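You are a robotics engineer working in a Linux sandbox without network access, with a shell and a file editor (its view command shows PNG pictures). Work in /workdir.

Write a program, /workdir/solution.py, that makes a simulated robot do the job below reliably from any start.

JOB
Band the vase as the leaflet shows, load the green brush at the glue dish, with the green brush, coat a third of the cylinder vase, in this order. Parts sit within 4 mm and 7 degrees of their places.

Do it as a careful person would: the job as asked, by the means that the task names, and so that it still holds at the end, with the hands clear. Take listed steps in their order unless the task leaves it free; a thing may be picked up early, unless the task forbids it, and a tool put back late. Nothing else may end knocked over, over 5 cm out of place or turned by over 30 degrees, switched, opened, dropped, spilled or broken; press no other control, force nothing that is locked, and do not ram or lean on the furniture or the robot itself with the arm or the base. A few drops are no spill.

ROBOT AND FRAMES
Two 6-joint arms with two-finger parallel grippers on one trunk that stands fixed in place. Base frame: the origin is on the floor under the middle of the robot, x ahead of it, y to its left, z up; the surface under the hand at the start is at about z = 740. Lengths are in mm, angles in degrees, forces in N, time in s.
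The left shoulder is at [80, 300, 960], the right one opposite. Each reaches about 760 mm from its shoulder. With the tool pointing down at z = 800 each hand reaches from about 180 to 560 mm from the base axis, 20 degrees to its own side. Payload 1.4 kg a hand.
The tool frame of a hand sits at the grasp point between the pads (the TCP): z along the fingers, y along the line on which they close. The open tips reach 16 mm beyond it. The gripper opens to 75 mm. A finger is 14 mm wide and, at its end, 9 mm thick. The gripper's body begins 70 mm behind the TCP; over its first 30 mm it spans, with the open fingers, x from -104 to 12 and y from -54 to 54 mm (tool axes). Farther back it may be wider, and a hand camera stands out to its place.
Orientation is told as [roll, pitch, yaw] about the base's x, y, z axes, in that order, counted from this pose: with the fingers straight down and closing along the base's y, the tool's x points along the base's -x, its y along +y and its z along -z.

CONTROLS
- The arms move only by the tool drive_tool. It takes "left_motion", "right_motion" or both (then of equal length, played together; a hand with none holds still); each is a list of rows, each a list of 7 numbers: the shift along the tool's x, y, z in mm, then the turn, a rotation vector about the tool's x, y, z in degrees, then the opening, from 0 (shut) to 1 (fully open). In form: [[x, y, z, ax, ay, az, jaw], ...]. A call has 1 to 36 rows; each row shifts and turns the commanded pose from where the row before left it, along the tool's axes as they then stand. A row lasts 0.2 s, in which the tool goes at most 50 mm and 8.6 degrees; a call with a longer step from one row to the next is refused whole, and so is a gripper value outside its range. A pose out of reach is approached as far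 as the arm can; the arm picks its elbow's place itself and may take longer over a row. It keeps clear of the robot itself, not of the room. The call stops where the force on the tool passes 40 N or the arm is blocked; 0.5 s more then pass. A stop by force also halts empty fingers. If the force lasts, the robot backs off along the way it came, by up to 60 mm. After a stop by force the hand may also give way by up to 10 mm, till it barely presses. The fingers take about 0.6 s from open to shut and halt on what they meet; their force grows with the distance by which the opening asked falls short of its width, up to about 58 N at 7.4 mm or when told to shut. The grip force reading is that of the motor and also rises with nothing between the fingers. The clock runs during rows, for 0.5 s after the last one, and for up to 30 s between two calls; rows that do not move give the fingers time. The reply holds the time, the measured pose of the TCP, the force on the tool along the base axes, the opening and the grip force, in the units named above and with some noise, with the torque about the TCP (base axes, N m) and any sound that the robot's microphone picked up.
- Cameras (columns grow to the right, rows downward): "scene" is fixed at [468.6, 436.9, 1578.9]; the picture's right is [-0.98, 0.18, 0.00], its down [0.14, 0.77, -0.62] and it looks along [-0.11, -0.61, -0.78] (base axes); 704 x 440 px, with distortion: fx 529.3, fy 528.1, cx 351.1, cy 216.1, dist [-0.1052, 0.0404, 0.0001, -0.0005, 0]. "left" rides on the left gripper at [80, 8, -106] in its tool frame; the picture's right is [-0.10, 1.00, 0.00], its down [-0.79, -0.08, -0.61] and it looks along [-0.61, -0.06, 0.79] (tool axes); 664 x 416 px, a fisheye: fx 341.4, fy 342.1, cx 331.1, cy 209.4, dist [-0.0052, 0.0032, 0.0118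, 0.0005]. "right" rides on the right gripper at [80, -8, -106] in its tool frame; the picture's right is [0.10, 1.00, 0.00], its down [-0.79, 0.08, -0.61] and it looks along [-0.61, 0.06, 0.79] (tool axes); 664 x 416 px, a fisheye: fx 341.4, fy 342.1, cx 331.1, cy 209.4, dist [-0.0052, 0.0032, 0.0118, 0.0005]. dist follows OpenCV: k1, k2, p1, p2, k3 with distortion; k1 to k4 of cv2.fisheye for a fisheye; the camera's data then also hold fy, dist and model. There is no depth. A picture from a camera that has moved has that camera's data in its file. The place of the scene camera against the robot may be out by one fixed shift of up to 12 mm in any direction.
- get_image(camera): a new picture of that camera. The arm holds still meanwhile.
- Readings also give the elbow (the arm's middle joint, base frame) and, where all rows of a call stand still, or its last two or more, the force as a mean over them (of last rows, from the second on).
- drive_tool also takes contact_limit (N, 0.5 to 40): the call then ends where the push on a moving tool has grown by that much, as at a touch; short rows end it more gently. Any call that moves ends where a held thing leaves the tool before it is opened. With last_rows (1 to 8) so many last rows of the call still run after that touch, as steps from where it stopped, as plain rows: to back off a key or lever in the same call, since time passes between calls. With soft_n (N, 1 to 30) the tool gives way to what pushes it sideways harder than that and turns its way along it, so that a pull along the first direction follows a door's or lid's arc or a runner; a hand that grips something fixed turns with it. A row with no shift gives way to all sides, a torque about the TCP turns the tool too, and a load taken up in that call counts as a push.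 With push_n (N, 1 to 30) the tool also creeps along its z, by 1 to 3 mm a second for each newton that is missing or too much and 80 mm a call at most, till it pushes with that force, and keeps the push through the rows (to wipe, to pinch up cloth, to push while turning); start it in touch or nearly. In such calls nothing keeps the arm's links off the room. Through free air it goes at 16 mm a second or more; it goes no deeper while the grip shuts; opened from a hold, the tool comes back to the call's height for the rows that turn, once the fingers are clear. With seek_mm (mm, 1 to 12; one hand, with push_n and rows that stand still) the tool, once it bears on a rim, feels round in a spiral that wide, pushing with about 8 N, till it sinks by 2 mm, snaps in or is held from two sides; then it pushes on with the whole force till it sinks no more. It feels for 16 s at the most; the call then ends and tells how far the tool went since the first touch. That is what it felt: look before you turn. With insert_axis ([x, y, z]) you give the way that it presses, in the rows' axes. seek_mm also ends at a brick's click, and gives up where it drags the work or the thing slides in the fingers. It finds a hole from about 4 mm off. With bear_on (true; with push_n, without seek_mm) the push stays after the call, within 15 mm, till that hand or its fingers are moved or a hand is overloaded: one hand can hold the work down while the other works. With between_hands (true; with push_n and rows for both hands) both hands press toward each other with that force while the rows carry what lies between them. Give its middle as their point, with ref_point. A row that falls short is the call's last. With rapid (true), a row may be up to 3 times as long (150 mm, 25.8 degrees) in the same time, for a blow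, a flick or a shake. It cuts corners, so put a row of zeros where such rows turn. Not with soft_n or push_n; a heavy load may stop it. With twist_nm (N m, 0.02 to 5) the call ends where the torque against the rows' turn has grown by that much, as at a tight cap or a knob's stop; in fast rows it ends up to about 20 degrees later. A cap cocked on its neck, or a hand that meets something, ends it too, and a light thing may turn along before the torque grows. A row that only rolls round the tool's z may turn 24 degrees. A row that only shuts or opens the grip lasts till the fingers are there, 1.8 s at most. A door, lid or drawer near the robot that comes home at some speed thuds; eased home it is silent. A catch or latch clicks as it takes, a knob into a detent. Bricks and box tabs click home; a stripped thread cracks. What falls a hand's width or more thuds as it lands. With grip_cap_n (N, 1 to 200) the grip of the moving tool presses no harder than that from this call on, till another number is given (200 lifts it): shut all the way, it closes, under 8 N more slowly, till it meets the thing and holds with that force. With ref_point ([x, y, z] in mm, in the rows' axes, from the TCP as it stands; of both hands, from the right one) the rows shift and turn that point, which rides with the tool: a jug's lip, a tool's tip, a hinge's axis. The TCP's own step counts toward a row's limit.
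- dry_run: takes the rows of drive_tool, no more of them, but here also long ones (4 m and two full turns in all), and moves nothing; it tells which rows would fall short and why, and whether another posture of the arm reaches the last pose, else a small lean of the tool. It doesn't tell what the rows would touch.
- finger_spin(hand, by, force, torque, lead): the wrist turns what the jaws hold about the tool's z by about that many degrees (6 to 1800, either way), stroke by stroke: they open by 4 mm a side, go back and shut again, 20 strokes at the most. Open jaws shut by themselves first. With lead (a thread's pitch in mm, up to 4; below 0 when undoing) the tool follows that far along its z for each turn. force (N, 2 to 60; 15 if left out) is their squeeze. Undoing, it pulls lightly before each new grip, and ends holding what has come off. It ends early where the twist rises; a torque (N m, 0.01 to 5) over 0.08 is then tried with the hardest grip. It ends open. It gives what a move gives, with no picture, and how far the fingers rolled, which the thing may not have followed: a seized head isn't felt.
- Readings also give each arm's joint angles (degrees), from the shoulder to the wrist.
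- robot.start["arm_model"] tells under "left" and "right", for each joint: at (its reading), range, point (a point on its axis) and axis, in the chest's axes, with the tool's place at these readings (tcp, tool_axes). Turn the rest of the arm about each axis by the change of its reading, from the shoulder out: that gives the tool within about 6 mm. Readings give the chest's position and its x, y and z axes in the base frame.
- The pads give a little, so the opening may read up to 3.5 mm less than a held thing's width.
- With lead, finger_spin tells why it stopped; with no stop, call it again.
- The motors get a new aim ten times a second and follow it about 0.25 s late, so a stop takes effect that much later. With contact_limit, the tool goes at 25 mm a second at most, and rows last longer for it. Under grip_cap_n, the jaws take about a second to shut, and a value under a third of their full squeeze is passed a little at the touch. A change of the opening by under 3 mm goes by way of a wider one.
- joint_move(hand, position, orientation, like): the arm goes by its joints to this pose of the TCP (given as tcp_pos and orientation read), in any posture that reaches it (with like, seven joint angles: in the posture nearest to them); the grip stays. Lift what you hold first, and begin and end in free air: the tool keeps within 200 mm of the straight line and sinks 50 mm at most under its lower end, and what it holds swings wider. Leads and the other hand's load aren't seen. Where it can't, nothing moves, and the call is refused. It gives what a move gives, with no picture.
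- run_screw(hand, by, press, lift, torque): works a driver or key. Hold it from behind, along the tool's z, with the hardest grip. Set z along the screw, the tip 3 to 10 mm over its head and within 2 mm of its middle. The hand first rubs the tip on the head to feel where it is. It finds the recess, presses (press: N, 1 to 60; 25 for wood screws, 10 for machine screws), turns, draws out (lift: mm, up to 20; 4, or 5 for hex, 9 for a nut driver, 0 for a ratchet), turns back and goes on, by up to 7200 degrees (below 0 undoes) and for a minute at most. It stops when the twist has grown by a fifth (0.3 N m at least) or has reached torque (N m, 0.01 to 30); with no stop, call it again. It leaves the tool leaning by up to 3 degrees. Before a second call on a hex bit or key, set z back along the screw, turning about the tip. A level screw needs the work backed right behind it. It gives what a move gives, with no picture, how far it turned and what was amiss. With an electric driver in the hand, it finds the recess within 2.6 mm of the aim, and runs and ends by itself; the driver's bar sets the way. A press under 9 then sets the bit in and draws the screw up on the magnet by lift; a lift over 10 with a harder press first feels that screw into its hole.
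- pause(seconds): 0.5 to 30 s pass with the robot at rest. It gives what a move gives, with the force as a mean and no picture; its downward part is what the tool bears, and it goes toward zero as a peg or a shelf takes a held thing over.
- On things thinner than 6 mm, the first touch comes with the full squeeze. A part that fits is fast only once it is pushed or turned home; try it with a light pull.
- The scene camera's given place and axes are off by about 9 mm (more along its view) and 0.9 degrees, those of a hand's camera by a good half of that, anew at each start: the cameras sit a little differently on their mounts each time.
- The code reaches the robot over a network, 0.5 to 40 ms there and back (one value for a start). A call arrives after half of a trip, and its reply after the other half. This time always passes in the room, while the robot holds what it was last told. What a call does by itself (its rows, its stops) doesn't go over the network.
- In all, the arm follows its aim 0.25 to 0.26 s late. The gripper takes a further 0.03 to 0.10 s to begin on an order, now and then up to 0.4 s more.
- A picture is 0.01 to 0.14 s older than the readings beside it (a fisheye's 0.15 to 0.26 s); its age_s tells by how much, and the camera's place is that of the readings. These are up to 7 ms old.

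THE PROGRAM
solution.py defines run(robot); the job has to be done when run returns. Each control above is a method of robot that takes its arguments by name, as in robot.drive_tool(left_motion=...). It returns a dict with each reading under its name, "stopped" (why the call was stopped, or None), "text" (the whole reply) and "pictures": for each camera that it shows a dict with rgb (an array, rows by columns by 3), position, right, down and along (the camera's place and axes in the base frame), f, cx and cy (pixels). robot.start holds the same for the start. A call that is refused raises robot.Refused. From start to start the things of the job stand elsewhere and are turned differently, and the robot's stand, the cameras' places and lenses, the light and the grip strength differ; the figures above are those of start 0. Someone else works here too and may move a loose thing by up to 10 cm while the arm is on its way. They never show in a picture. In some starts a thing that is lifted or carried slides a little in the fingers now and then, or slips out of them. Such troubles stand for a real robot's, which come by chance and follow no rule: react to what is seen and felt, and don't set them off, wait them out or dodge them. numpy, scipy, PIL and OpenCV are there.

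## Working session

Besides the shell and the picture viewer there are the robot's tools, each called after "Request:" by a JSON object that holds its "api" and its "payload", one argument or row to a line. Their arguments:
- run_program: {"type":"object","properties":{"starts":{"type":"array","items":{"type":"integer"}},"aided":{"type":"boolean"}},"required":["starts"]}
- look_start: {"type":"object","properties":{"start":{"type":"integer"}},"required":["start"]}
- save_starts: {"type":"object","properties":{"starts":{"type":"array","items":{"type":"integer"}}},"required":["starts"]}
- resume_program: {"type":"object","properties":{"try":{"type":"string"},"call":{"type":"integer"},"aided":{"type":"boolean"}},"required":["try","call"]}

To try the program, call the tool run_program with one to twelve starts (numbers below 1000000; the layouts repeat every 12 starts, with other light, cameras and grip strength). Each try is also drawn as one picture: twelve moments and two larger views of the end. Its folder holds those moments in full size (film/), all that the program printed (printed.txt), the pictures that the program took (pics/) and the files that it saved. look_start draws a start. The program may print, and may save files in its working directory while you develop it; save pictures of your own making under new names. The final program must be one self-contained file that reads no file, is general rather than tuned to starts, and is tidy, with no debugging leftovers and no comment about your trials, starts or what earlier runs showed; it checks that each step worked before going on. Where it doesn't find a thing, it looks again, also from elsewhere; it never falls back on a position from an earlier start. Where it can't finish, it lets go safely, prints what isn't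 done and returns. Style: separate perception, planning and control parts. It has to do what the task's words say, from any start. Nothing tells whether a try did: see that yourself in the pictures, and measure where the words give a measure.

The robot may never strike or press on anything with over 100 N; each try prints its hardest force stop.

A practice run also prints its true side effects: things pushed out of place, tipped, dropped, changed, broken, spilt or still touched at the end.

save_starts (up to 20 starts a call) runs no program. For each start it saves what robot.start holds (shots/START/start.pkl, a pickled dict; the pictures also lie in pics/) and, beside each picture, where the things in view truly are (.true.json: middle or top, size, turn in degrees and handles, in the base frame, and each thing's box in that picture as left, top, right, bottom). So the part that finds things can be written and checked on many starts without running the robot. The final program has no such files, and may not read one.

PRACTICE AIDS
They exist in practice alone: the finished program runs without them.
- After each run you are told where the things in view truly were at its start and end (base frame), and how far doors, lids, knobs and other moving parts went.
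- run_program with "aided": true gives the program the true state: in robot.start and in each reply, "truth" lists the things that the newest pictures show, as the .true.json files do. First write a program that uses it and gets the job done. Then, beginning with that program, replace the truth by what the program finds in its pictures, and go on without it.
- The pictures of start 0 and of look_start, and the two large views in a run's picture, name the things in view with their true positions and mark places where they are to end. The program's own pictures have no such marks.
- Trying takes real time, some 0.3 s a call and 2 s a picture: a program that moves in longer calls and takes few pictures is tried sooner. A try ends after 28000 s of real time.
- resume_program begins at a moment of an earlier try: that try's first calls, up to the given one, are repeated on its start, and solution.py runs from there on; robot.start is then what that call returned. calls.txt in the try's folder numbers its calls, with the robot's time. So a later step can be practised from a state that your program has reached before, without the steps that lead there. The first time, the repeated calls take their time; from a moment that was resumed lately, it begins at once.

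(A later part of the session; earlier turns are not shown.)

```bash
cd /workdir && cat src/50_room.py src/52_plans.py src/54_grasps.py src/60_control.py src/65_hands.py
```

```text
# ======================================================================================
# Planning: what is in the way, and ways around it
# ======================================================================================

TABLE = block((-2000, -2000, 0), (2000, 2000, TABLE_Z))
TRUNK = [block((-300, -410, 858), (163, 410, 897)), block((-300, -200, 0), (110, 200, 860)), block((-150, -60, 890), (40, 60, 1700)),
         *(drum(58, 890, 1015).at(flat_pose(65, 300 * side, 0)) for side in (-1, 1))]


def ball_distance(points, balls):
    squares = dot(points, points)[..., None] - 2 * points @ balls[:, :3].T + dot(balls[:, :3], balls[:, :3])
    return (np.sqrt(np.abs(squares)) - balls[:, 3]).min(-1)


@dataclass
class Space:
    """The room as one arm finds it. `on_tool` is balls in its tool frame, `other_arm` balls in the base frame."""
    calibration: Calibration
    hand: str
    on_tool: np.ndarray
    ground: list
    solids: list
    other_arm: np.ndarray

    def joints_for(self, tool, slack=0.0):
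        return self.calibration.joints_for(self.hand, tool, slack=slack)

    def tool_at(self, joints):
        return self.calibration.frames(self.hand, joints)[..., 6, :, :]

    def balls_at(self, joints):
        return body_balls(self.calibration.frames(self.hand, joints), self.on_tool)

    def clearance(self, joints, grace=0.0):
        """The least gap to anything, for one posture or an array of them. Small parts may be nearer the ground by `grace`."""
        balls = self.balls_at(joints)
        centres, radii = balls[..., :3], balls[..., 3]
        gaps = np.min([solid.distance(centres) for solid in self.ground], axis=0) + grace * (radii < 9.5)
        gaps = np.min([gaps, ball_distance(centres, self.other_arm) - 10] + [solid.distance(centres) for solid in self.solids], axis=0)
        free = len(ARM_BALLS[1]) + len(ARM_BALLS[2])
        gaps[..., free:] = np.min([gaps[..., free:]] + [solid.distance(centres[..., free:, :]) for solid in TRUNK], axis=0)
        return (gaps - radii).min(-1)

    def effort(self, tools, least_gap=4.0, grace=0.0):
        """How awkward some poses of the tool are together: infinite where one is out of reach or too near something."""
        postures = []
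        for tool in tools:
            postures.append(self.joints_for(tool))
            if postures[-1] is None:
                return math.inf
        postures = np.array(postures)
        gap = self.clearance(postures, grace).min()
        if gap < least_gap:
            return math.inf
        margins = np.minimum(postures - JOINT_LOW, JOINT_HIGH - postures).min(0)
        cramped = np.maximum((8, 8, 25, 10, 12, 8) - margins, 0).sum()
        return max(22 - gap, 0) + 0.6 * cramped + 0.04 * np.abs(postures[:, 4:] - JOINT_ZERO[4:]).mean(0) @ (2, 1)

    def in_sight(self, eye, point):
        """Whether nothing stands between an eye and the surroundings of a point."""
        sight = np.linspace(eye, point + 75 * unit(eye - point), 14)
        gaps = [solid.distance(sight) for solid in self.solids + TRUNK if solid.opaque] + [ball_distance(sight, self.other_arm)]
        return np.min(gaps) > 15

    def line(self, start, tool, slack=1.5):
        """Postures that take the tool straight from a posture to a pose, or None."""
        origin = self.tool_at(start)
        step = difference(tool, origin)
        count = math.ceil(max(length(step[:3]) / 12, length(step[3:]) / 4, 1))
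        path = [start] + [self.joints_for(blend(origin, tool, k / count), slack) for k in range(1, count + 1)]
        return None if any(joints is None for joints in path) else np.array(path)

    def is_clear(self, corners, margin):
        """Whether a way keeps its margin, which may shrink toward ends that are themselves near something."""
        path = spaced(np.array(corners), 1.5)
        gaps = self.clearance(path)
        travel = np.r_[0, np.cumsum(joint_travel(np.diff(path, axis=0)))]
        needed = np.minimum(gaps[0] - 1.5 + 0.7 * travel, gaps[-1] - 1.5 + 0.7 * (travel[-1] - travel))
        return bool(np.all(gaps >= np.minimum(needed, margin)))

    def route(self, start, goal, margin=22.0):
        """A short clear way between two postures, or None."""
        if self.is_clear([start, goal], margin):
            return spaced(np.array([start, goal]), 2.0)
        rng = np.random.default_rng(0)
        for scatter in (8, 16, 30):
            shares = np.sort(rng.uniform(0, 1, (150, 2, 1)), axis=1)
            bends = rng.normal(0, scatter, (150, 1, 6)) + rng.normal(0, scatter / 2, (150, 2, 6)) + scatter * UPWARD
            stops = np.clip(start + (goal - start) * shares + bends, JOINT_LOW, JOINT_HIGH)
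            ways = [np.array([start, *pair, goal]) for pair in stops[self.clearance(stops).min(1) > margin]]
            for way in sorted(ways, key=lambda w: joint_travel(np.diff(w, axis=0)).sum())[:40]:
                if self.is_clear(way, margin):
                    return spaced(way, 2.0)
        return None


UPWARD = np.array([0, -0.7, -0.2, 0.3, 0, 0])


def joint_travel(change):
    """How far a change of posture moves the hand, counted in degrees of the shoulder."""
    return np.linalg.norm(change * np.array([1, 1, 1, 0.6, 0.5, 0.3]), axis=-1)


def spaced(corners, spacing):
    """Postures at even steps along a way that is given by its corners."""
    legs = [np.linspace(a, b, math.ceil(joint_travel(b - a) / spacing + 1e-6) + 1)[1:] for a, b in zip(corners, corners[1:])]
    return np.vstack([corners[:1], *legs])


# ======================================================================================
# Planning: where to look from
# ======================================================================================

def bearing_from(hand, point):
    return heading(np.asarray(point) - (60, 300 * SIDE[hand], 0))


def joint_margin(joints):
    return float(np.minimum(joints - JOINT_LOW, JOINT_HIGH - joints).min())


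def viewpoints(space, point, distance, elevation, bearing=None):
    """Postures from which the hand's camera has a point in plain view, those nearest to the wish first."""
    mount = space.calibration.mount[space.hand]
    aim = mount[:3, :3] @ turn(15 * X) @ Z
    ahead = bearing_from(space.hand, point)
    bearing = ahead if bearing is None else bearing
    options = itertools.product(ahead + np.arange(-100, 101, 12.5), range(-30, 70, 8), (1.0, 1.2, 1.45, 1.8))
    def cost(option):
        yaw, tilt, farther = option
        return abs(wrap(yaw - bearing)) * 0.6 + abs(67 - tilt - elevation) + 60 * (farther - 1)
    for yaw, tilt, farther in sorted(options, key=cost):
        rotation = tool_rotation(yaw, tilt)
        eye = point - rotation @ aim * distance * farther
        joints = space.joints_for(pose(rotation, eye - rotation @ mount[:3, 3]))
        if joints is not None and joint_margin(joints) > 3 and space.clearance(joints) > 25 and space.in_sight(eye, point):
            yield joints


def parking_pose(hand):
    return pose(tool_rotation(0), (275, 320 * SIDE[hand], 985))


def lookouts(board, near=None):
    """Hand, point, distance and elevation of the looks that a search takes in turn, in pairs."""
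    if near is not None:
        hands = sorted(HANDS, key=lambda hand: reach_from(hand, near))
        yield from ((hand, near, 300, 60) for hand in hands)
    for hand, x, y, distance, elevation in (
            ("right", 0, 0, 380, 55), ("right", 170, -20, 330, 75), ("left", 0, 0, 380, 55), ("left", -250, 0, 330, 55),
            ("left", -120, -90, 300, 70), ("right", 220, 90, 300, 60), ("left", -330, 110, 300, 45), ("right", -120, 100, 330, 45),
            ("left", 120, -110, 330, 60), ("right", 260, -90, 300, 80)):
        yield hand, carry(board, (x, y, 0)), distance, elevation


# ======================================================================================
# Planning: how to take the parts and where to build
# ======================================================================================

HOVER = 22.0
FINGER_GRACE = 12.0
SPINS = np.arange(0, 360, 10.0)


@dataclass
class Grasp:
    """How to take a thing: its pose in the tool frame, and from how far back along the fingers to come."""
    hand: str
    in_hand: np.ndarray
    stand_off: float = 60.0
    opening: float = FULL_OPENING


def hold(tilt, height, inset):
    """A round thing's pose in the frame of a tool that holds it at some height."""
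    return inverse(pose(tool_rotation(0, tilt), height * Z) @ pose(position=inset * X))


def holds(kind):
    """The ways to hold a round thing, each with how much it is disliked."""
    if kind is VASE:
        for tilt in (25, 35, 45, 55, 65, 75, 85, 95, -65, -80, -95):
            under_palm = (60 - kind.radius * math.sin(abs(tilt) * RAD)) / max(math.cos(tilt * RAD), 0.01)
            yield hold(tilt, max(kind.height - under_palm, 66), 2), abs(tilt - 30) / 8
    else:
        for tilt, higher in itertools.product((5, 15, 25, 35, 45), (0, 3)):
            yield hold(tilt, max(kind.height - 1, 19) + higher, 4), abs(tilt - 30) / 4 + higher


def spun(frame, spin):
    return frame @ pose(turn(spin * Z))


def depth_of_reach(kind, in_hand):
    """How far a held part can follow its axis into its seat before the vase's top nears the palm."""
    seat = SEATS[kind]
    depths = np.arange(seat.mouth - seat.rest, 0, -2.0)
    if seat.base is not VASE:
        return depths[0]
    hand = np.vstack([PLATE_BALLS, HOUSING_BALLS])
    gaps = [(drum(VASE.radius, -200, depth).at(in_hand).distance(hand[:, :3]) - hand[:, 3]).min() for depth in depths]
    return depths[np.argmax(np.array(gaps) > 3)]


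def best_arrival(space, in_hand, frame, depth):
    """The least effort and the spin with which a held round thing can come down its axis to below a frame."""
    def effort(spin):
        end = spun(frame, spin) @ pose(position=-depth * Z) @ inverse(in_hand)
        return space.effort([shifted(end, (depth + HOVER) * frame[:3, 2]), end, backed_off(end, 80)], grace=FINGER_GRACE)
    return min((effort(spin), spin) for spin in SPINS)


def destination_of(scene, kind, in_hand, site):
    """The frame that a part's foot has to reach, and how far it then goes down."""
    if kind is PEDESTAL:
        return site, 0.0
    seat = SEATS[kind]
    return scene.places[seat.base] @ pose(position=seat.mouth * Z), depth_of_reach(kind, in_hand)


def plan_grasp(scene, kind, space_for, site=None):
    """The easiest grasp of a round thing with which it can also be put where it belongs, or None."""
    place, options = scene.places[kind], []
    top = max(carry(place, kind.balls[:, :3])[:, 2] + kind.balls[:, 3])
    for hand in HANDS:
        taking, putting = space_for(hand, [kind]), space_for(hand, [kind, VASE] if kind in SEATS else [kind])
        for in_hand, dislike in holds(kind):
            takes = []
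            for spin in SPINS:
                tool = spun(place, spin) @ inverse(in_hand)
                stand_off = float(np.clip((top + 35 - tool[2, 3]) / max(-tool[2, 2], 0.01), 60, 130))
                effort = taking.effort([tool, backed_off(tool, stand_off), shifted(tool, 35 * Z)], grace=FINGER_GRACE)
                takes.append((effort, spin, stand_off))
            effort, spin, stand_off = min(takes)
            if effort < math.inf:
                effort += dislike + best_arrival(putting, in_hand, *destination_of(scene, kind, in_hand, site))[0]
                options.append((effort, Grasp(hand, spun(in_hand, -spin), stand_off)))
    effort, grasp = min(options, key=lambda option: option[0], default=(math.inf, None))
    return grasp if effort < math.inf else None


def reach_from(hand, point):
    return length(np.subtract(point[:2], (60, 300 * SIDE[hand])))


def is_good_site(scene, place):
    """Whether the vase can be built up and coated on a pedestal that stands there."""
    before_leaflet = -local(scene.places[LEAFLET], place[:3, 3])[1]
    return (scene.is_level(place) and before_leaflet > 55
            and 330 < reach_from("right", place[:3, 3]) < 560 and 420 < reach_from("left", place[:3, 3]) < 670)


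def free_sites(scene):
    """Good places for the pedestal on the board, those with most room and nearest to it first."""
    points = carry(scene.calibration.board, level_grid((-140, -50), (141, 56), 14.0, 0).reshape(-1, 3))
    gaps = np.min([solid.distance(points + 8 * Z) for solid in scene.solids([PEDESTAL, LEAFLET])], axis=0) - PEDESTAL.radius
    ways = np.linalg.norm(points - scene.places[PEDESTAL][:3, 3], axis=1)
    strains = np.array([max(reach_from("right", point) - 490, 0) + max(reach_from("left", point) - 600, 0) for point in points])
    order = np.argsort(np.maximum(55 - gaps, 0) + 0.15 * ways + 0.5 * strains)
    return [site for site in (flat_pose(*points[k]) for k in order if gaps[k] > 12) if is_good_site(scene, site)]


# ======================================================================================
# Control: one arm
# ======================================================================================

ROW_TIME, ROW_SHIFT, ROW_TURN, ROWS_PER_CALL = 0.2, 49.0, 8.4, 36
JOINT_SPEED = np.array([40.0, 30.0, 30.0, 45.0, 45.0, 45.0])
FRICTION = np.array([0.38, 0.0, 0.8, 0.55, 0.62, 0.68])
FRICTION_PER_NM = np.array([0.0, 0.165, 0.0, 0.0, 0.0, 0.0])
RESTING_LEAD = 0.3
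JOINT_GIVE = np.array([0.72, 0.72, 0.72, 5.7, 5.7, 5.7])
SHOULDER = 1


class Setback(Exception):
    """A step has not gone as planned."""


class Arm:
    """Drives one arm. Its joints stick, so the command has to lead each of them by its friction."""

    def __init__(self, robot, hand, listeners):
        self.robot, self.hand, self.listeners = robot, hand, listeners
        self.joints = self.opening = None
        self.read(robot.start)
        self.command = self.joints
        self.jaw = FULL_OPENING
        self.side = np.zeros(6)
        self.bias = np.zeros(6)
        self.extra_friction = np.zeros(6)
        self.held = self.in_hand = None
        listeners.append(self.read)

    @property
    def posture(self):
        return Posture(self.hand, self.joints, self.side, self.opening)

    @property
    def angles(self):
        """The joints' angles as they would read without backlash."""
        return self.joints - BACKLASH * self.side

    def read(self, reply):
        joints = solve_joints(self.hand, read_pose(reply, self.hand), slack=30)
        self.joints = self.joints if joints is None else joints
        self.opening = reply[self.hand + "_opening"]

    def friction(self, joints):
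        return FRICTION + self.extra_friction + FRICTION_PER_NM * np.abs(gravity_torques(link_frames(self.hand, joints)))

    def offset(self, joints):
        """How far the command has to stand from a posture to hold it, with the load in the hand."""
        if self.held is None:
            return self.bias
        frames = link_frames(self.hand, joints)
        levers = joint_jacobian(frames, self.held.middle(frames[6] @ self.in_hand))[2] / RAD / 1000
        return self.bias + JOINT_GIVE * self.held.weight * levers

    def rows(self, commands):
        """Rows of drive_tool that pass through these postures, and the posture at the end of each."""
        rows, ends, last = [], [], self.command
        for command in commands:
            whole = difference(tool_pose(self.hand, command), tool_pose(self.hand, last))
            count = math.ceil(1.02 * max(length(whole[:3]) / ROW_SHIFT, length(whole[3:]) / ROW_TURN, 0.1))
            for end in np.linspace(last, command, count + 1)[1:]:
                step = inverse(tool_pose(self.hand, last)) @ tool_pose(self.hand, end)
                rows.append([*step[:3, 3].tolist(), *turn_vector(step[:3, :3]).tolist(), self.jaw / FULL_OPENING])
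                ends.append(end)
                last = end
        return rows, ends

    def play(self, commands):
        """Send postures to the robot as they are."""
        rows, ends = self.rows(commands)
        for first in range(0, len(rows), ROWS_PER_CALL):
            batch = slice(first, first + ROWS_PER_CALL)
            try:
                reply = self.robot.drive_tool(**{self.hand + "_motion": rows[batch]})
            except self.robot.Refused as refusal:
                raise Setback(f"a move of the {self.hand} arm was refused: {refusal}") from refusal
            for listener in self.listeners:
                listener(reply)
            self.command = self.joints if reply["stopped"] else ends[batch][-1]
            if reply["stopped"]:
                raise Setback(f"the {self.hand} arm stopped: {reply['stopped']}")

    def wait(self, rows=2):
        self.play([self.command] * rows)

    def timed(self, path, speed):
        """A posture for each row along a path, with a gentle start and end, and how each joint is turning there."""
        tools = tool_pose(self.hand, path)
        steps = np.array([difference(b, a) for a, b in zip(tools, tools[1:])])
        seconds = np.max([np.linalg.norm(steps[:, :3], axis=1) / speed, np.linalg.norm(steps[:, 3:], axis=1) / min(38, speed / 3),
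                          (np.abs(np.diff(path, axis=0)) / JOINT_SPEED).max(1)], axis=0)
        clock = np.r_[0, np.cumsum(seconds + 1e-6)]
        count = math.ceil(clock[-1] / ROW_TIME) + (2 if speed > 60 else 0)
        pace = np.minimum(np.minimum(np.arange(count), np.arange(count)[::-1]) + 1, 3 if speed > 60 else 1)
        times = np.r_[0, np.cumsum(pace)] / pace.sum() * clock[-1]
        postures = np.column_stack([np.interp(times, clock, angles) for angles in path.T])
        return postures[1:], np.tanh(np.diff(postures, axis=0) * (count / 0.2) * (pace.mean() / pace)[:, None])

    def follow(self, path, speed=210.0, free=True):
        """Move along a path of postures and come to rest at its end. A move in free air also teaches the arm's sag."""
        postures, turning = self.timed(path, speed)
        friction = self.friction(postures)
        commands = postures + [self.offset(joints) for joints in postures] + (friction + BACKLASH) * turning
        side = np.clip(self.side + turning.sum(0) * 0.5, -1, 1)
        self.side = np.where(np.abs(turning[-1]) > 0.5, np.sign(turning[-1]), side)
        take_up = path[0] + self.offset(path[0]) + 0.7 * friction[0] * turning[0]
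        goal = postures[-1] + BACKLASH * self.side
        self.play([take_up, *commands, commands[-1], goal + self.offset(goal) + RESTING_LEAD * friction[-1] * self.side])
        if free and np.abs(goal - self.joints).max() > 1.5:
            self.wait()
        elif free:
            slid = (np.abs(turning[-1]) > 0.95) & (np.abs(self.joints - path[0]) > 0.5)
            short = (goal - self.joints) * slid
            self.bias = self.bias + 0.5 * short
            self.extra_friction = self.extra_friction + 0.08 * short * self.side

    def wiggle(self, joints, angles):
        """Bring a few joints to their angles in spite of friction, by a swing about them that dies away."""
        centre, swing = self.command.copy(), np.zeros(6)
        centre[joints] = angles + self.offset(self.joints)[joints]
        swing[joints] = self.friction(self.joints)[joints]
        self.side = np.where(swing > 0, 0, self.side)
        self.play([centre + swing * size * (-1) ** k for k, size in enumerate(np.linspace(2.8, 1.0, 12))] + [centre] * 2)

    def turn_shoulder(self, angle):
        """Turn the shoulder alone, slowly, while friction holds the other joints still."""
        lead = math.copysign(self.friction(self.joints)[SHOULDER], angle)
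        start = self.joints[SHOULDER] + self.offset(self.joints)[SHOULDER] + lead
        angles = np.r_[np.linspace(start, start + angle, math.ceil(abs(angle) / 0.35) + 1), start + angle, start + angle - 0.7 * lead]
        commands = np.tile(self.command, (len(angles), 1))
        commands[:, SHOULDER] = angles
        self.side = np.where(np.arange(6) == SHOULDER, np.sign(angle), self.side)
        self.play(commands)

    def grip(self, opening):
        self.jaw = opening
        self.wait()


# ======================================================================================
# Control: both arms and the cameras
# ======================================================================================

class Worker:
    """Looks, and moves the arms through the scene."""

    def __init__(self, robot):
        self.robot, self.scene = robot, Scene()
        self.calibration = self.scene.calibration
        listeners = []
        self.arms = {hand: Arm(robot, hand, listeners) for hand in HANDS}

    def tool(self, hand):
        return self.calibration.tool(self.arms[hand].posture)

    def missing(self):
        held = [arm.held for arm in self.arms.values()]
        return [kind for kind in KINDS if kind not in self.scene.places and kind not in held]

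    def on_tool(self, hand):
        arm = self.arms[hand]
        held = [] if arm.held is None else [carry_balls(arm.in_hand, arm.held.balls)]
        return np.vstack([hand_balls(hand, arm.opening), *held])

    def space(self, hand, without=()):
        other = OTHER[hand]
        other_arm = body_balls(self.calibration.frames(other, self.arms[other].joints), self.on_tool(other))
        solids = self.scene.solids(without) + self.scene.unexplored(self.missing())
        return Space(self.calibration, hand, self.on_tool(hand), self.scene.ground(), solids, other_arm)

    def empty_space(self, hand, without=()):
        """The room for a hand that is open and empty."""
        return replace(self.space(hand, without), on_tool=hand_balls(hand, FULL_OPENING))

    def view_of(self, picture, camera):
        """A picture, placed as well as is known, with the robot's own body marked in it."""
        view = View(picture)
        view.posture = self.arms[camera].posture if camera in HANDS else None
        view.pose = self.calibration.camera(view, view.posture)[0]
        for hand, arm in self.arms.items():
            if hand == camera:
                for hull in gripper_hulls(hand, arm.opening):
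                    view.hide(carry(self.tool(hand), hull))
            else:
                view.hide_behind_balls(body_balls(self.calibration.frames(hand, arm.joints), hand_balls(hand, arm.opening)))
        view.hide_behind_boxes([solid for solid in TRUNK if not solid.round])
        return view

    def look(self, camera, learn=True):
        """A new view. What it shows of the board improves the calibration, unless that is to hold still."""
        view = self.view_of(self.robot.get_image(camera=camera)["pictures"][camera], camera)
        if learn:
            self.calibration.learn(view, view.posture)
        return view

    def try_go(self, hand, postures, space=None):
        """Go to the first of some postures to which there is a clear way."""
        space = space or self.space(hand)
        for joints in itertools.islice(postures, 5):
            path = None if joints is None else space.route(self.arms[hand].angles, joints)
            if path is not None:
                self.arms[hand].follow(path)
                return True
        return False

    def go(self, hand, tool):
        if not self.try_go(hand, [self.calibration.joints_for(hand, tool, slack=1.5)]):
            raise Setback(f"there is no clear way for the {hand} hand")

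    def slide(self, hand, tool, speed=50.0, free=True):
        """Move the tool in a straight line."""
        path = self.space(hand).line(self.arms[hand].angles, tool, 3)
        if path is None:
            raise Setback(f"the {hand} hand cannot reach that far")
        self.arms[hand].follow(path, speed, free)

    def reach(self, hand, tool, speed=40.0, within=2.0):
        """Slide to a pose, and once more if the joints have stuck short of it."""
        self.slide(hand, tool, speed, free=False)
        if length(difference(self.tool(hand), tool)[:3]) > within:
            self.slide(hand, tool, speed / 2, free=False)

    def withdraw(self, hand, distance):
        """Draw a hand back along its fingers, as far as it can up to a distance."""
        space, arm = self.space(hand), self.arms[hand]
        for share in (1.0, 0.7, 0.4):
            path = space.line(arm.angles, backed_off(self.tool(hand), share * distance))
            if path is not None and space.clearance(path[-1]) > min(space.clearance(path[0]), 5):
                return arm.follow(path, 80)

    def park(self, hand):
        if length(difference(self.tool(hand), parking_pose(hand))[:3]) > 20:
            self.go(hand, parking_pose(hand))

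    def look_at(self, hand, point, distance, elevation, space=None):
        """A view of a point from about this distance and height, or None where the hand cannot get one."""
        space = space or self.space(hand)
        return self.look(hand) if self.try_go(hand, viewpoints(space, point, distance, elevation)) else None

    def descent(self, hand, point):
        """How a point on the tool moves per degree of each joint, and per mm that the shoulder alone lowers it."""
        slopes = joint_jacobian(self.calibration.frames(hand, self.arms[hand].joints), point)[:3]
        return slopes, slopes[:, SHOULDER] / -slopes[2, SHOULDER]

    def nudge(self, hand, point, shift):
        """Shift a point on the tool sideways, by tenths of a mm, counted across the way that it will descend."""
        arm = self.arms[hand]
        on_tool, goal = local(self.tool(hand), point), point + shift
        slopes, downward = self.descent(hand, point)
        across = np.c_[np.eye(2), downward[:2]]
        pairs = ([3, 4], [2, 4], [3, 0], [2, 0])
        joints = next((pair for pair in pairs if np.linalg.svd(across @ slopes[:, pair])[1][-1] > 1.3), pairs[-1])
        trim = np.zeros(2)
        for _ in range(5):
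            miss = across @ (goal - carry(self.tool(hand), on_tool))
            if length(miss) < 0.4:
                break
            angles = arm.angles[joints] + np.linalg.solve(across @ slopes[:, joints], miss)
            arm.wiggle(joints, angles + trim)
            trim += 0.6 * (angles - arm.angles[joints])

    def lower(self, hand, point, distance):
        """Lower a point on the tool by the shoulder alone, and tell how far it went."""
        on_tool = local(self.tool(hand), point)
        self.arms[hand].turn_shoulder(-distance / self.descent(hand, point)[0][2, SHOULDER])
        return point[2] - carry(self.tool(hand), on_tool)[2]
```

```bash
cd /workdir && cat tools/dev.py tools/fake.py tools/build.py exp/h1.py exp/paint.py exp/e11.py
```

```text
import glob, pickle, json, sys, time, os
for f in sorted(glob.glob('/workdir/src/*.py')): exec(compile(open(f).read(), f, 'exec'))
sys.path.insert(0, '/workdir/tools')
from sheet import sheet
np.set_printoptions(precision=2, suppress=True, linewidth=200)
def load_start(i): return pickle.load(open(f'/workdir/shots/{i}/start.pkl', 'rb'))
def start_truth(i):
    th = {}
    for c in ['scene', 'left', 'right']:
        for k in range(i % 12, 32, 12):
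            for t in json.load(open(f'/workdir/shots/{k}/pics/000_{c}.true.json'))['things']: th[t['name']] = t
    return th
def canvas(view, s=2, gamma=0.8, mask=False):
    im = (255 * np.clip(view.rgb / 1.15, 0, 1) ** gamma).astype(np.uint8)[..., ::-1].copy()
    if mask: im[view.free * view.open_to < 9000] = (im[view.free * view.open_to < 9000] * [1, 0.6, 1]).astype(np.uint8)
    return cv2.resize(im, None, fx=s, fy=s, interpolation=cv2.INTER_CUBIC)
def dots(im, px, s=2, col=(0, 0, 255), r=1):
    for u in px:
        if abs(u).max() < 3000: cv2.circle(im, tuple(np.round(((u + 0.5) * s - 0.5) * 8).astype(int)), int(r * 8), col, -1, cv2.LINE_AA, 3)
def draw(im, view, shape, frame, s=2, col=(0, 0, 255), r=1):
    P = carry(frame, shape(local(frame, view.eye)).points); dots(im, view.project(P)[view.sees(P)], s, col, r)
def around(im, view, point, s=2, size=90):
    u = np.round(view.project(point) * s).astype(int); p = cv2.copyMakeBorder(im, size * s, size * s, size * s, size * s, 0)
    u = np.clip(u, 0, [im.shape[1], im.shape[0]]); return p[u[1]:u[1] + 2 * size * s, u[0]:u[0] + 2 * size * s]
def fit_mount(view, hand, opening):
    view.pose = nominal_mount(hand); T = transport(view.eye, np.zeros(3))
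    m = align([view], finger_shape(hand, opening), pose(), T @ np.diag(np.square([4.5, 3.5, 5, .3, .05, .3])) @ T.T, 800)
    view.pose = view.given
    return inverse(m.pose) @ nominal_mount(hand), m.support
def mask_hand(view, hand, mount, opening):
    tool = view.pose @ inverse(mount)
    for hull in gripper_hulls(hand, opening): view.hide(carry(tool, hull))
def fit_params(make, p, groups, sig, rounds=4, width=(2, 1.2, 0.8, 0.7, 0.7, 0.7, 0.7, 0.7)):
    """make(p)->shape; groups: list of [views, pose, spread]; joint fit of shape parameters."""
    p = np.array(p, float); p0 = p.copy(); n = len(p); sig = np.broadcast_to(sig, n)
    for it in range(rounds):
        H = np.diag(1 / sig ** 2.); bb = (p0 - p) / sig ** 2; sup = []; poses = []
        for views, guess, spread in groups:
            cov = np.diag(np.square(spread)) if np.ndim(spread) == 1 else spread
            m = align(views, make(p), guess, cov, 100); sup.append(m.support); poses.append(m.pose); A = []; y = []
            for v in views:
                eye = local(m.pose, v.eye); out = make(p)(eye); pts, px, nr = out.in_view(v, m.pose); vis = v.sees(pts)
                if vis.sum() < 3: continue
                J, pl, su = edges_near(v, out, m.pose, np.zeros((6, 6))); vote = su * np.exp(-.5 * (pl / width[it]) ** 2); j = vote.argmax(1); w = np.sqrt(vote.max(1)); r = pl[np.arange(len(j)), j]
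                try: Jp = np.stack([((v.project(carry(m.pose, make(p + 1e-4 * e)(eye).points)) - px) * nr).sum(1)[vis] / 1e-4 for e in np.eye(n)], 1)
                except ValueError: continue
                A.append(np.c_[Jp, J] * w[:, None]); y.append(r * w)
            if not A: continue
            A = np.vstack(A); y = np.concatenate(y); N = A.T @ A / .6 ** 2; b = A.T @ y / .6 ** 2; P = np.linalg.inv(cov + 1e-6 * np.eye(6)); N[n:, n:] += P; b[n:] -= P @ difference(m.pose, guess)
            K = N[:n, n:] @ np.linalg.inv(N[n:, n:]); H += N[:n, :n] - K @ N[n:, :n]; bb += b[:n] - K @ b[n:]
        p = p + np.linalg.solve(H, bb); print(it, 'support', np.percentile(sup, [0, 10, 50, 90]), p)
    return p, poses

NAMES = dict(pedestal='pedestal', vase='cylinder vase', wide='wide', lipped='lipped', brush='green brush', dish='dish', leaflet='leaflet', board='project board')
def pick_truth(truths, n):
    return next((t for k, t in truths.items() if NAMES[n] in k), None)
def load_pic(path):
    p = json.load(open(path[:-4] + '.json')); p['rgb'] = cv2.imread(path)[..., ::-1]; return p
def load_run(folder, only=None):
    """views of a rig run, with poses, masks and the truth restated in the run's own gauge"""
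    shots, log, cal = pickle.load(open(folder + '/shots.pkl', 'rb')); C = Calibration(); vars(C).update(cal)
    files = sorted(f for f in glob.glob(folder + '/pics/*.png') if not os.path.basename(f).startswith('000_'))[-len(shots):]
    truths = {}; out = []
    for s in shots[::-1]:
        for t in s['truth'] or []: truths[t['name']] = t
    for s, f in zip(shots, files):
        for t in s['truth'] or []: truths[t['name']] = t
        if only and not only(s): continue
        v = View(load_pic(f)); v.pose = s['pose']; v.shot = s; v.label = s['label']; v.cam = s['cam']; v.file = f; v.truths = dict(truths); v.cal = C
        for h in HANDS:
            P = Posture(**s['postures'][h])
            if h == s['cam']:
                for hull in gripper_hulls(h, P.opening): v.hide(carry(s['tools'][h], hull))
            else: v.hide_behind_balls(body_balls(C.frames(h, P.joints), hand_balls(h, P.opening)))
        v.hide_behind_boxes(TRUNK[:3])
        out.append(v)
    return out, C
def true_pose(v, n):
    """upright pose of a thing's centre in the gauge of the run"""
    B = pick_truth(v.truths, 'board'); t = pick_truth(v.truths, n)
    G = v.cal.board @ inverse(flat_pose(*B['centre'][:2], BOARD_Z, B['yaw']))
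    return G @ flat_pose(*t['centre'], t['yaw']), t['tilt']
# kinematic stand-in for the robot: checks that a program runs (no physics, start pictures only)
import sys, pickle, os
exec(open('/workdir/solution.py').read())
import json
class Fake:
    class Refused(Exception): pass
    def __init__(s, i):
        s.start = pickle.load(open(f'/workdir/shots/{i}/start.pkl', 'rb')); th = {}
        for c in ['scene', 'left', 'right']:
            for k in range(i % 12, 32, 12):
                for t in json.load(open(f'/workdir/shots/{k}/pics/000_{c}.true.json'))['things']: th[t['name']] = t
        s.start['truth'] = list(th.values()); s.T = {h: read_pose(s.start, h) for h in HANDS}; s.r = dict(s.start); s.t = 0; s.pics = 0; s.calls = 0
    def drive_tool(s, **kw):
        for h in HANDS:
            rows = kw.get(h + '_motion') or []; assert len(rows) <= 36
            for r in rows:
                assert length(r[:3]) <= 50 and length(r[3:6]) <= 8.6 and 0 <= r[6] <= 1, r
                s.T[h] = s.T[h] @ pose(turn(r[3:6]), r[:3]); s.r[h + '_opening'] = r[6] * 75; s.t += .2
            s.r[h + '_tcp_pos'] = s.T[h][:3, 3].tolist(); s.r[h + '_orientation'] = Rotation.from_matrix(s.T[h][:3, :3] @ FINGERS_DOWN).as_euler('xyz', degrees=True).tolist()
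        s.t += .5; s.calls += 1; return dict(s.r)
    def pause(s, seconds): s.t += seconds; return dict(s.r)
    def get_image(s, camera):
        s.pics += 1; p = dict(s.start['pictures'][camera]); p['rgb'] = p['rgb'] * 0 + 100; return dict(pictures={camera: p}, truth=s.start['truth'])
if __name__ == '__main__':
    os.makedirs('/tmp/fake', exist_ok=True); os.chdir('/tmp/fake'); f = Fake(int(sys.argv[1]))
    if len(sys.argv) > 2:
        st = pickle.load(open('/workdir/' + sys.argv[2], 'rb')); f.start['truth'] = list(st['truth'].values())
        for h in HANDS: f.T[h] = tool_pose(h, st['arms'][h]['command']); f.r[h + '_opening'] = st['arms'][h]['opening']
    run(f); print('time', f.t, 'calls', f.calls, 'pics', f.pics)
import sys, glob
# build.py [extra files...]  -> solution.py ; without extras the final program
parts=[open(f).read() for f in sorted(glob.glob('/workdir/src/*.py'))+sys.argv[1:]]
open('/workdir/solution.py','w').write(''.join(parts))
def run(robot):
    ls = []; a = Arm(robot, 'right', ls); rng = np.random.default_rng(1); out = []
    q0 = solve_joints('right', pose(tool_rotation(25, 32), (470, -110, 990)))
    a.follow(spaced(np.array([a.joints, q0]), 2.0)); print(q0, a.joints - q0)
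    def wig(goal, amps, dwell):
        f = a.friction(goal); cmds = []
        for k, A in enumerate(amps): cmds += [goal + A * f * (-1) ** k] * dwell
        a.play(cmds + [goal] * 2)
    for name, amps, dwell in (('P1', np.linspace(3, 1, 10), 1), ('P2', np.linspace(2.2, 1, 14), 1), ('P3', np.linspace(1.8, .9, 8), 2), ('P4', np.linspace(4, 1.5, 14), 1)):
        E = []
        for k in range(7):
            goal = q0 + rng.uniform(-.5, .5, 6); before = a.joints
            wig(goal, amps, dwell); E.append(np.r_[a.joints - goal, difference(tool_pose('right', a.joints), tool_pose('right', goal))[:3]]); out.append((name, before, goal, a.joints))
        E = np.array(E); print(name, 'mean', E.mean(0), 'sd', E.std(0))
    pickle.dump(out, open('wig.pkl', 'wb'))
def tellb(g, label=''):
    t = g.robot.truth['green brush']; v = g.robot.truth['cylinder vase']; F = g.tool('left') @ g.keep['B']
    print('   ', label, 'brush', t['centre'], t['yaw'], t['tilt'], 'model', F[:3, 3], round(heading(F[:3, 0]), 1), round(math.degrees(math.asin(-F[2, 0])), 1), 'vase', v['centre'], v['yaw'], v['tilt'], 'open', g.arms['left'].opening)
def at(g, p, yaw, slope, roll=0):
    B = g.keep['B']; a = B[:3, 0]; y = unit(Y - a * a[1])
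    return pose(turn(yaw * Z) @ turn(slope * Y) @ turn(roll * X), p) @ inverse(pose(np.c_[a, y, np.cross(a, y)], carry(B, 106 * X)))
def dip_pose(g):
    D, _ = g.thing('dish'); sp = g.space('left'); best = None; head = heading(D[:3, 3] - [60, 300, 0])
    for yaw in head + np.arange(-40, 41, 5):
        for slope in range(15, 41, 5):
            for along in range(-40, 41, 8):
                tip = D[:3, 3] * [1, 1, 0] + along * direction(yaw) + 750 * Z; p = local(D, tip)
                if abs(p[0]) > 12 or abs(p[1]) > 42: continue
                back = local(D, tip - np.arange(0, 150, 2.)[:, None] * direction(yaw)); k = np.argmax((np.abs(back[:, 0]) > 26) | (np.abs(back[:, 1]) > 56)); gap = 750 + 2 * k * math.tan(slope * RAD) - 766 - 12
                q = sp.joints_for(at(g, tip, yaw, slope))
                if q is None or gap < 0: continue
                score = min(gap, 8) + min(q[2] - 22, 12) + slope / 10
                if best is None or score > best[0]: best = score, tip, yaw, slope, q
    print('dip', best); return best[1:4]
def stroke(g, points, speed=30):
    h = 'left'; sp = g.space(h); path = [g.arms[h].angles]
    for T in points:
        p = sp.line(path[-1], T, 3); assert p is not None, 'no line'; path += list(p[1:])
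    ok = g.arms[h].follow(np.array(path), speed, learn=False); print('stroke', difference(g.tool(h), points[-1]), g.arms[h].force)
def pen_grip(gamma, roll, x=-62):
    return pose(turn(-(180 - gamma) * Y) @ turn(roll * X), (-3, 0, 0)) @ pose(position=-x * X)
def brush_balls(B): return np.c_[carry(B, np.linspace(-100, 100, 14)[:, None] * X), np.full(14, 8.)]
def handover(g, Hr):
    rng = np.random.default_rng(0); best = None; solids = g.solids(['brush'])
    for k in range(4000):
        F = pose(turn(rng.uniform(-180, 180) * Z) @ turn(rng.uniform(-30, 40) * Y) @ turn(rng.uniform(-180, 180) * X), rng.uniform([260, -80, 880], [460, 200, 1050]))
        qr = g.cal.joints_for('right', F @ inverse(Hr))
        if qr is None: continue
        for roll in (90, -90):
            Hl = pen_grip(85, roll); T = F @ inverse(Hl); qs = [g.cal.joints_for('left', T @ pose(position=-d * Z)) for d in (0, 70)]
            if any(q is None for q in qs): continue
            margin = min(np.minimum(q - JOINT_LOW, JOINT_HIGH - q).min() for q in qs + [qr])
            if best and min(margin, 20) < best[0]: continue
            rb = body_balls(g.cal.frames('right', qr), hand_balls('right', 12)); lb = body_balls(g.cal.frames('left', qs[0]), hand_balls('left', 40))
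            gap = min(Space(g.cal, 'left', hand_balls('left', 40), solids, rb).clearance(np.array(qs)).min(), Space(g.cal, 'right', np.vstack([hand_balls('right', 12), brush_balls(Hr)[7:]]), solids, lb).clearance(qr))
            score = min(margin, gap, 20)
            if best is None or score > best[0]: best = score, F, Hl, qr, qs
    print('handover', best[0], best[1][:3, 3], best[1][:3, 0], best[3], best[4]); return best[1:3]
def run(robot):
    g = Rig.load(robot, '/workdir/runs/016_start9/state_105.pkl'); h = 'left'
    try:
        g.park('left'); r = 'right'
        F, _ = g.thing('brush'); yaw = heading(F[:3, 0]); g.arms[r].grip(35)
        G = pose(tool_rotation(yaw + 180, 20), carry(F, (10, 0, 3)))
        sp = g.space(r, ['brush']); print('gap', sp.clearance(sp.joints_for(G)))
        g.go(r, shifted(G, 45 * Z), ['brush']); g.look(r, 'above brush'); g.slide(r, G, 40); g.arms[r].grip(0, 200); print('opening', g.arms[r].opening)
        g.look(r, 'gripped'); F, _ = g.thing('brush'); Hr = g.keep['Hr'] = inverse(g.tool(r)) @ F
        g.slide(r, shifted(g.tool(r), 40 * Z), 50); g.held[r] = brush_balls(Hr)
        F, B = handover(g, Hr); g.go(r, F @ inverse(Hr), ['brush']); g.look(r, 'presented'); g.arms[h].grip(40); g.held[r] = g.held[r][7:]
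        G = g.tool(r) @ Hr @ inverse(B); g.go(h, G @ pose(position=-70 * Z), ['brush']); g.look(h, 'before brush'); g.slide(h, G, 40); g.look(h, 'at brush'); g.arms[h].grip(0, 200); print('opening', g.arms[h].opening)
        g.look(h, 'both'); B = g.keep['B'] = inverse(g.tool(h)) @ g.tool(r) @ Hr; print(B); g.arms[r].grip(45); g.held[r] = np.zeros((0, 4)); g.slide(r, g.tool(r) @ pose(position=-50 * Z), 80); g.look(h, 'taken'); g.look(r, 'given'); tellb(g)
        g.held[h] = brush_balls(B); g.arms[r].grip(75); g.park(r); g.save('taken')
        tip, yaw, slope = dip_pose(g)
        g.go(h, at(g, tip + 40 * Z, yaw, slope), ['brush']); g.look(h, 'above dish'); tellb(g)
        for dz in (8, 5, 2, -1):
            g.slide(h, at(g, tip + dz * Z, yaw, slope), 25); g.look(h, 'dip %d' % dz); tellb(g)
        g.slide(h, at(g, tip + 50 * Z, yaw, slope), 50); g.save('loaded')
        V, _ = g.thing('vase'); c = V[:3, 3] * [1, 1, 0]; r = 'right'
        G = pose(tool_rotation(heading(c - [60, -300, 0]) + 10, 55), c + 941 * Z)
        g.go(r, G @ pose(position=-60 * Z), ['vase', 'lipped']); g.slide(r, G, 30); g.arms[r].grip(0, 30); print('opening', g.arms[r].opening); g.look(r, 'holding')
        yaw = heading(c - [60, 300, 0]); g.go(h, at(g, c - 60 * direction(yaw) + 880 * Z, yaw, 32), ['brush']); g.look(h, 'ready'); tellb(g); g.save('ready')
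        def on(a, z, r): return at(g, c - r * direction(yaw + a) + z * Z, yaw + 0.3 * a, 32)
        for z, a0, a1, r_ in ((870, -110, 0, 18), (870, 110, 0, 18), (900, 110, -110, 15)):
            stroke(g, [on(a, z, 50) for a in np.linspace(0, a0, 6)], 100)
            stroke(g, [on(a0, z, r_)] + [on(a, z, r_) for a in np.linspace(a0, a1, 12)[1:]], 40); g.look(r, 'stroked'); tellb(g)
            stroke(g, [on(a1, z, 45)], 50)
        stroke(g, [on(-60, 870, 60), on(-20, 870, 70)], 80); g.look(h, 'end'); g.look(r, 'end'); g.look('scene')
    finally:
        g.save('end')
```

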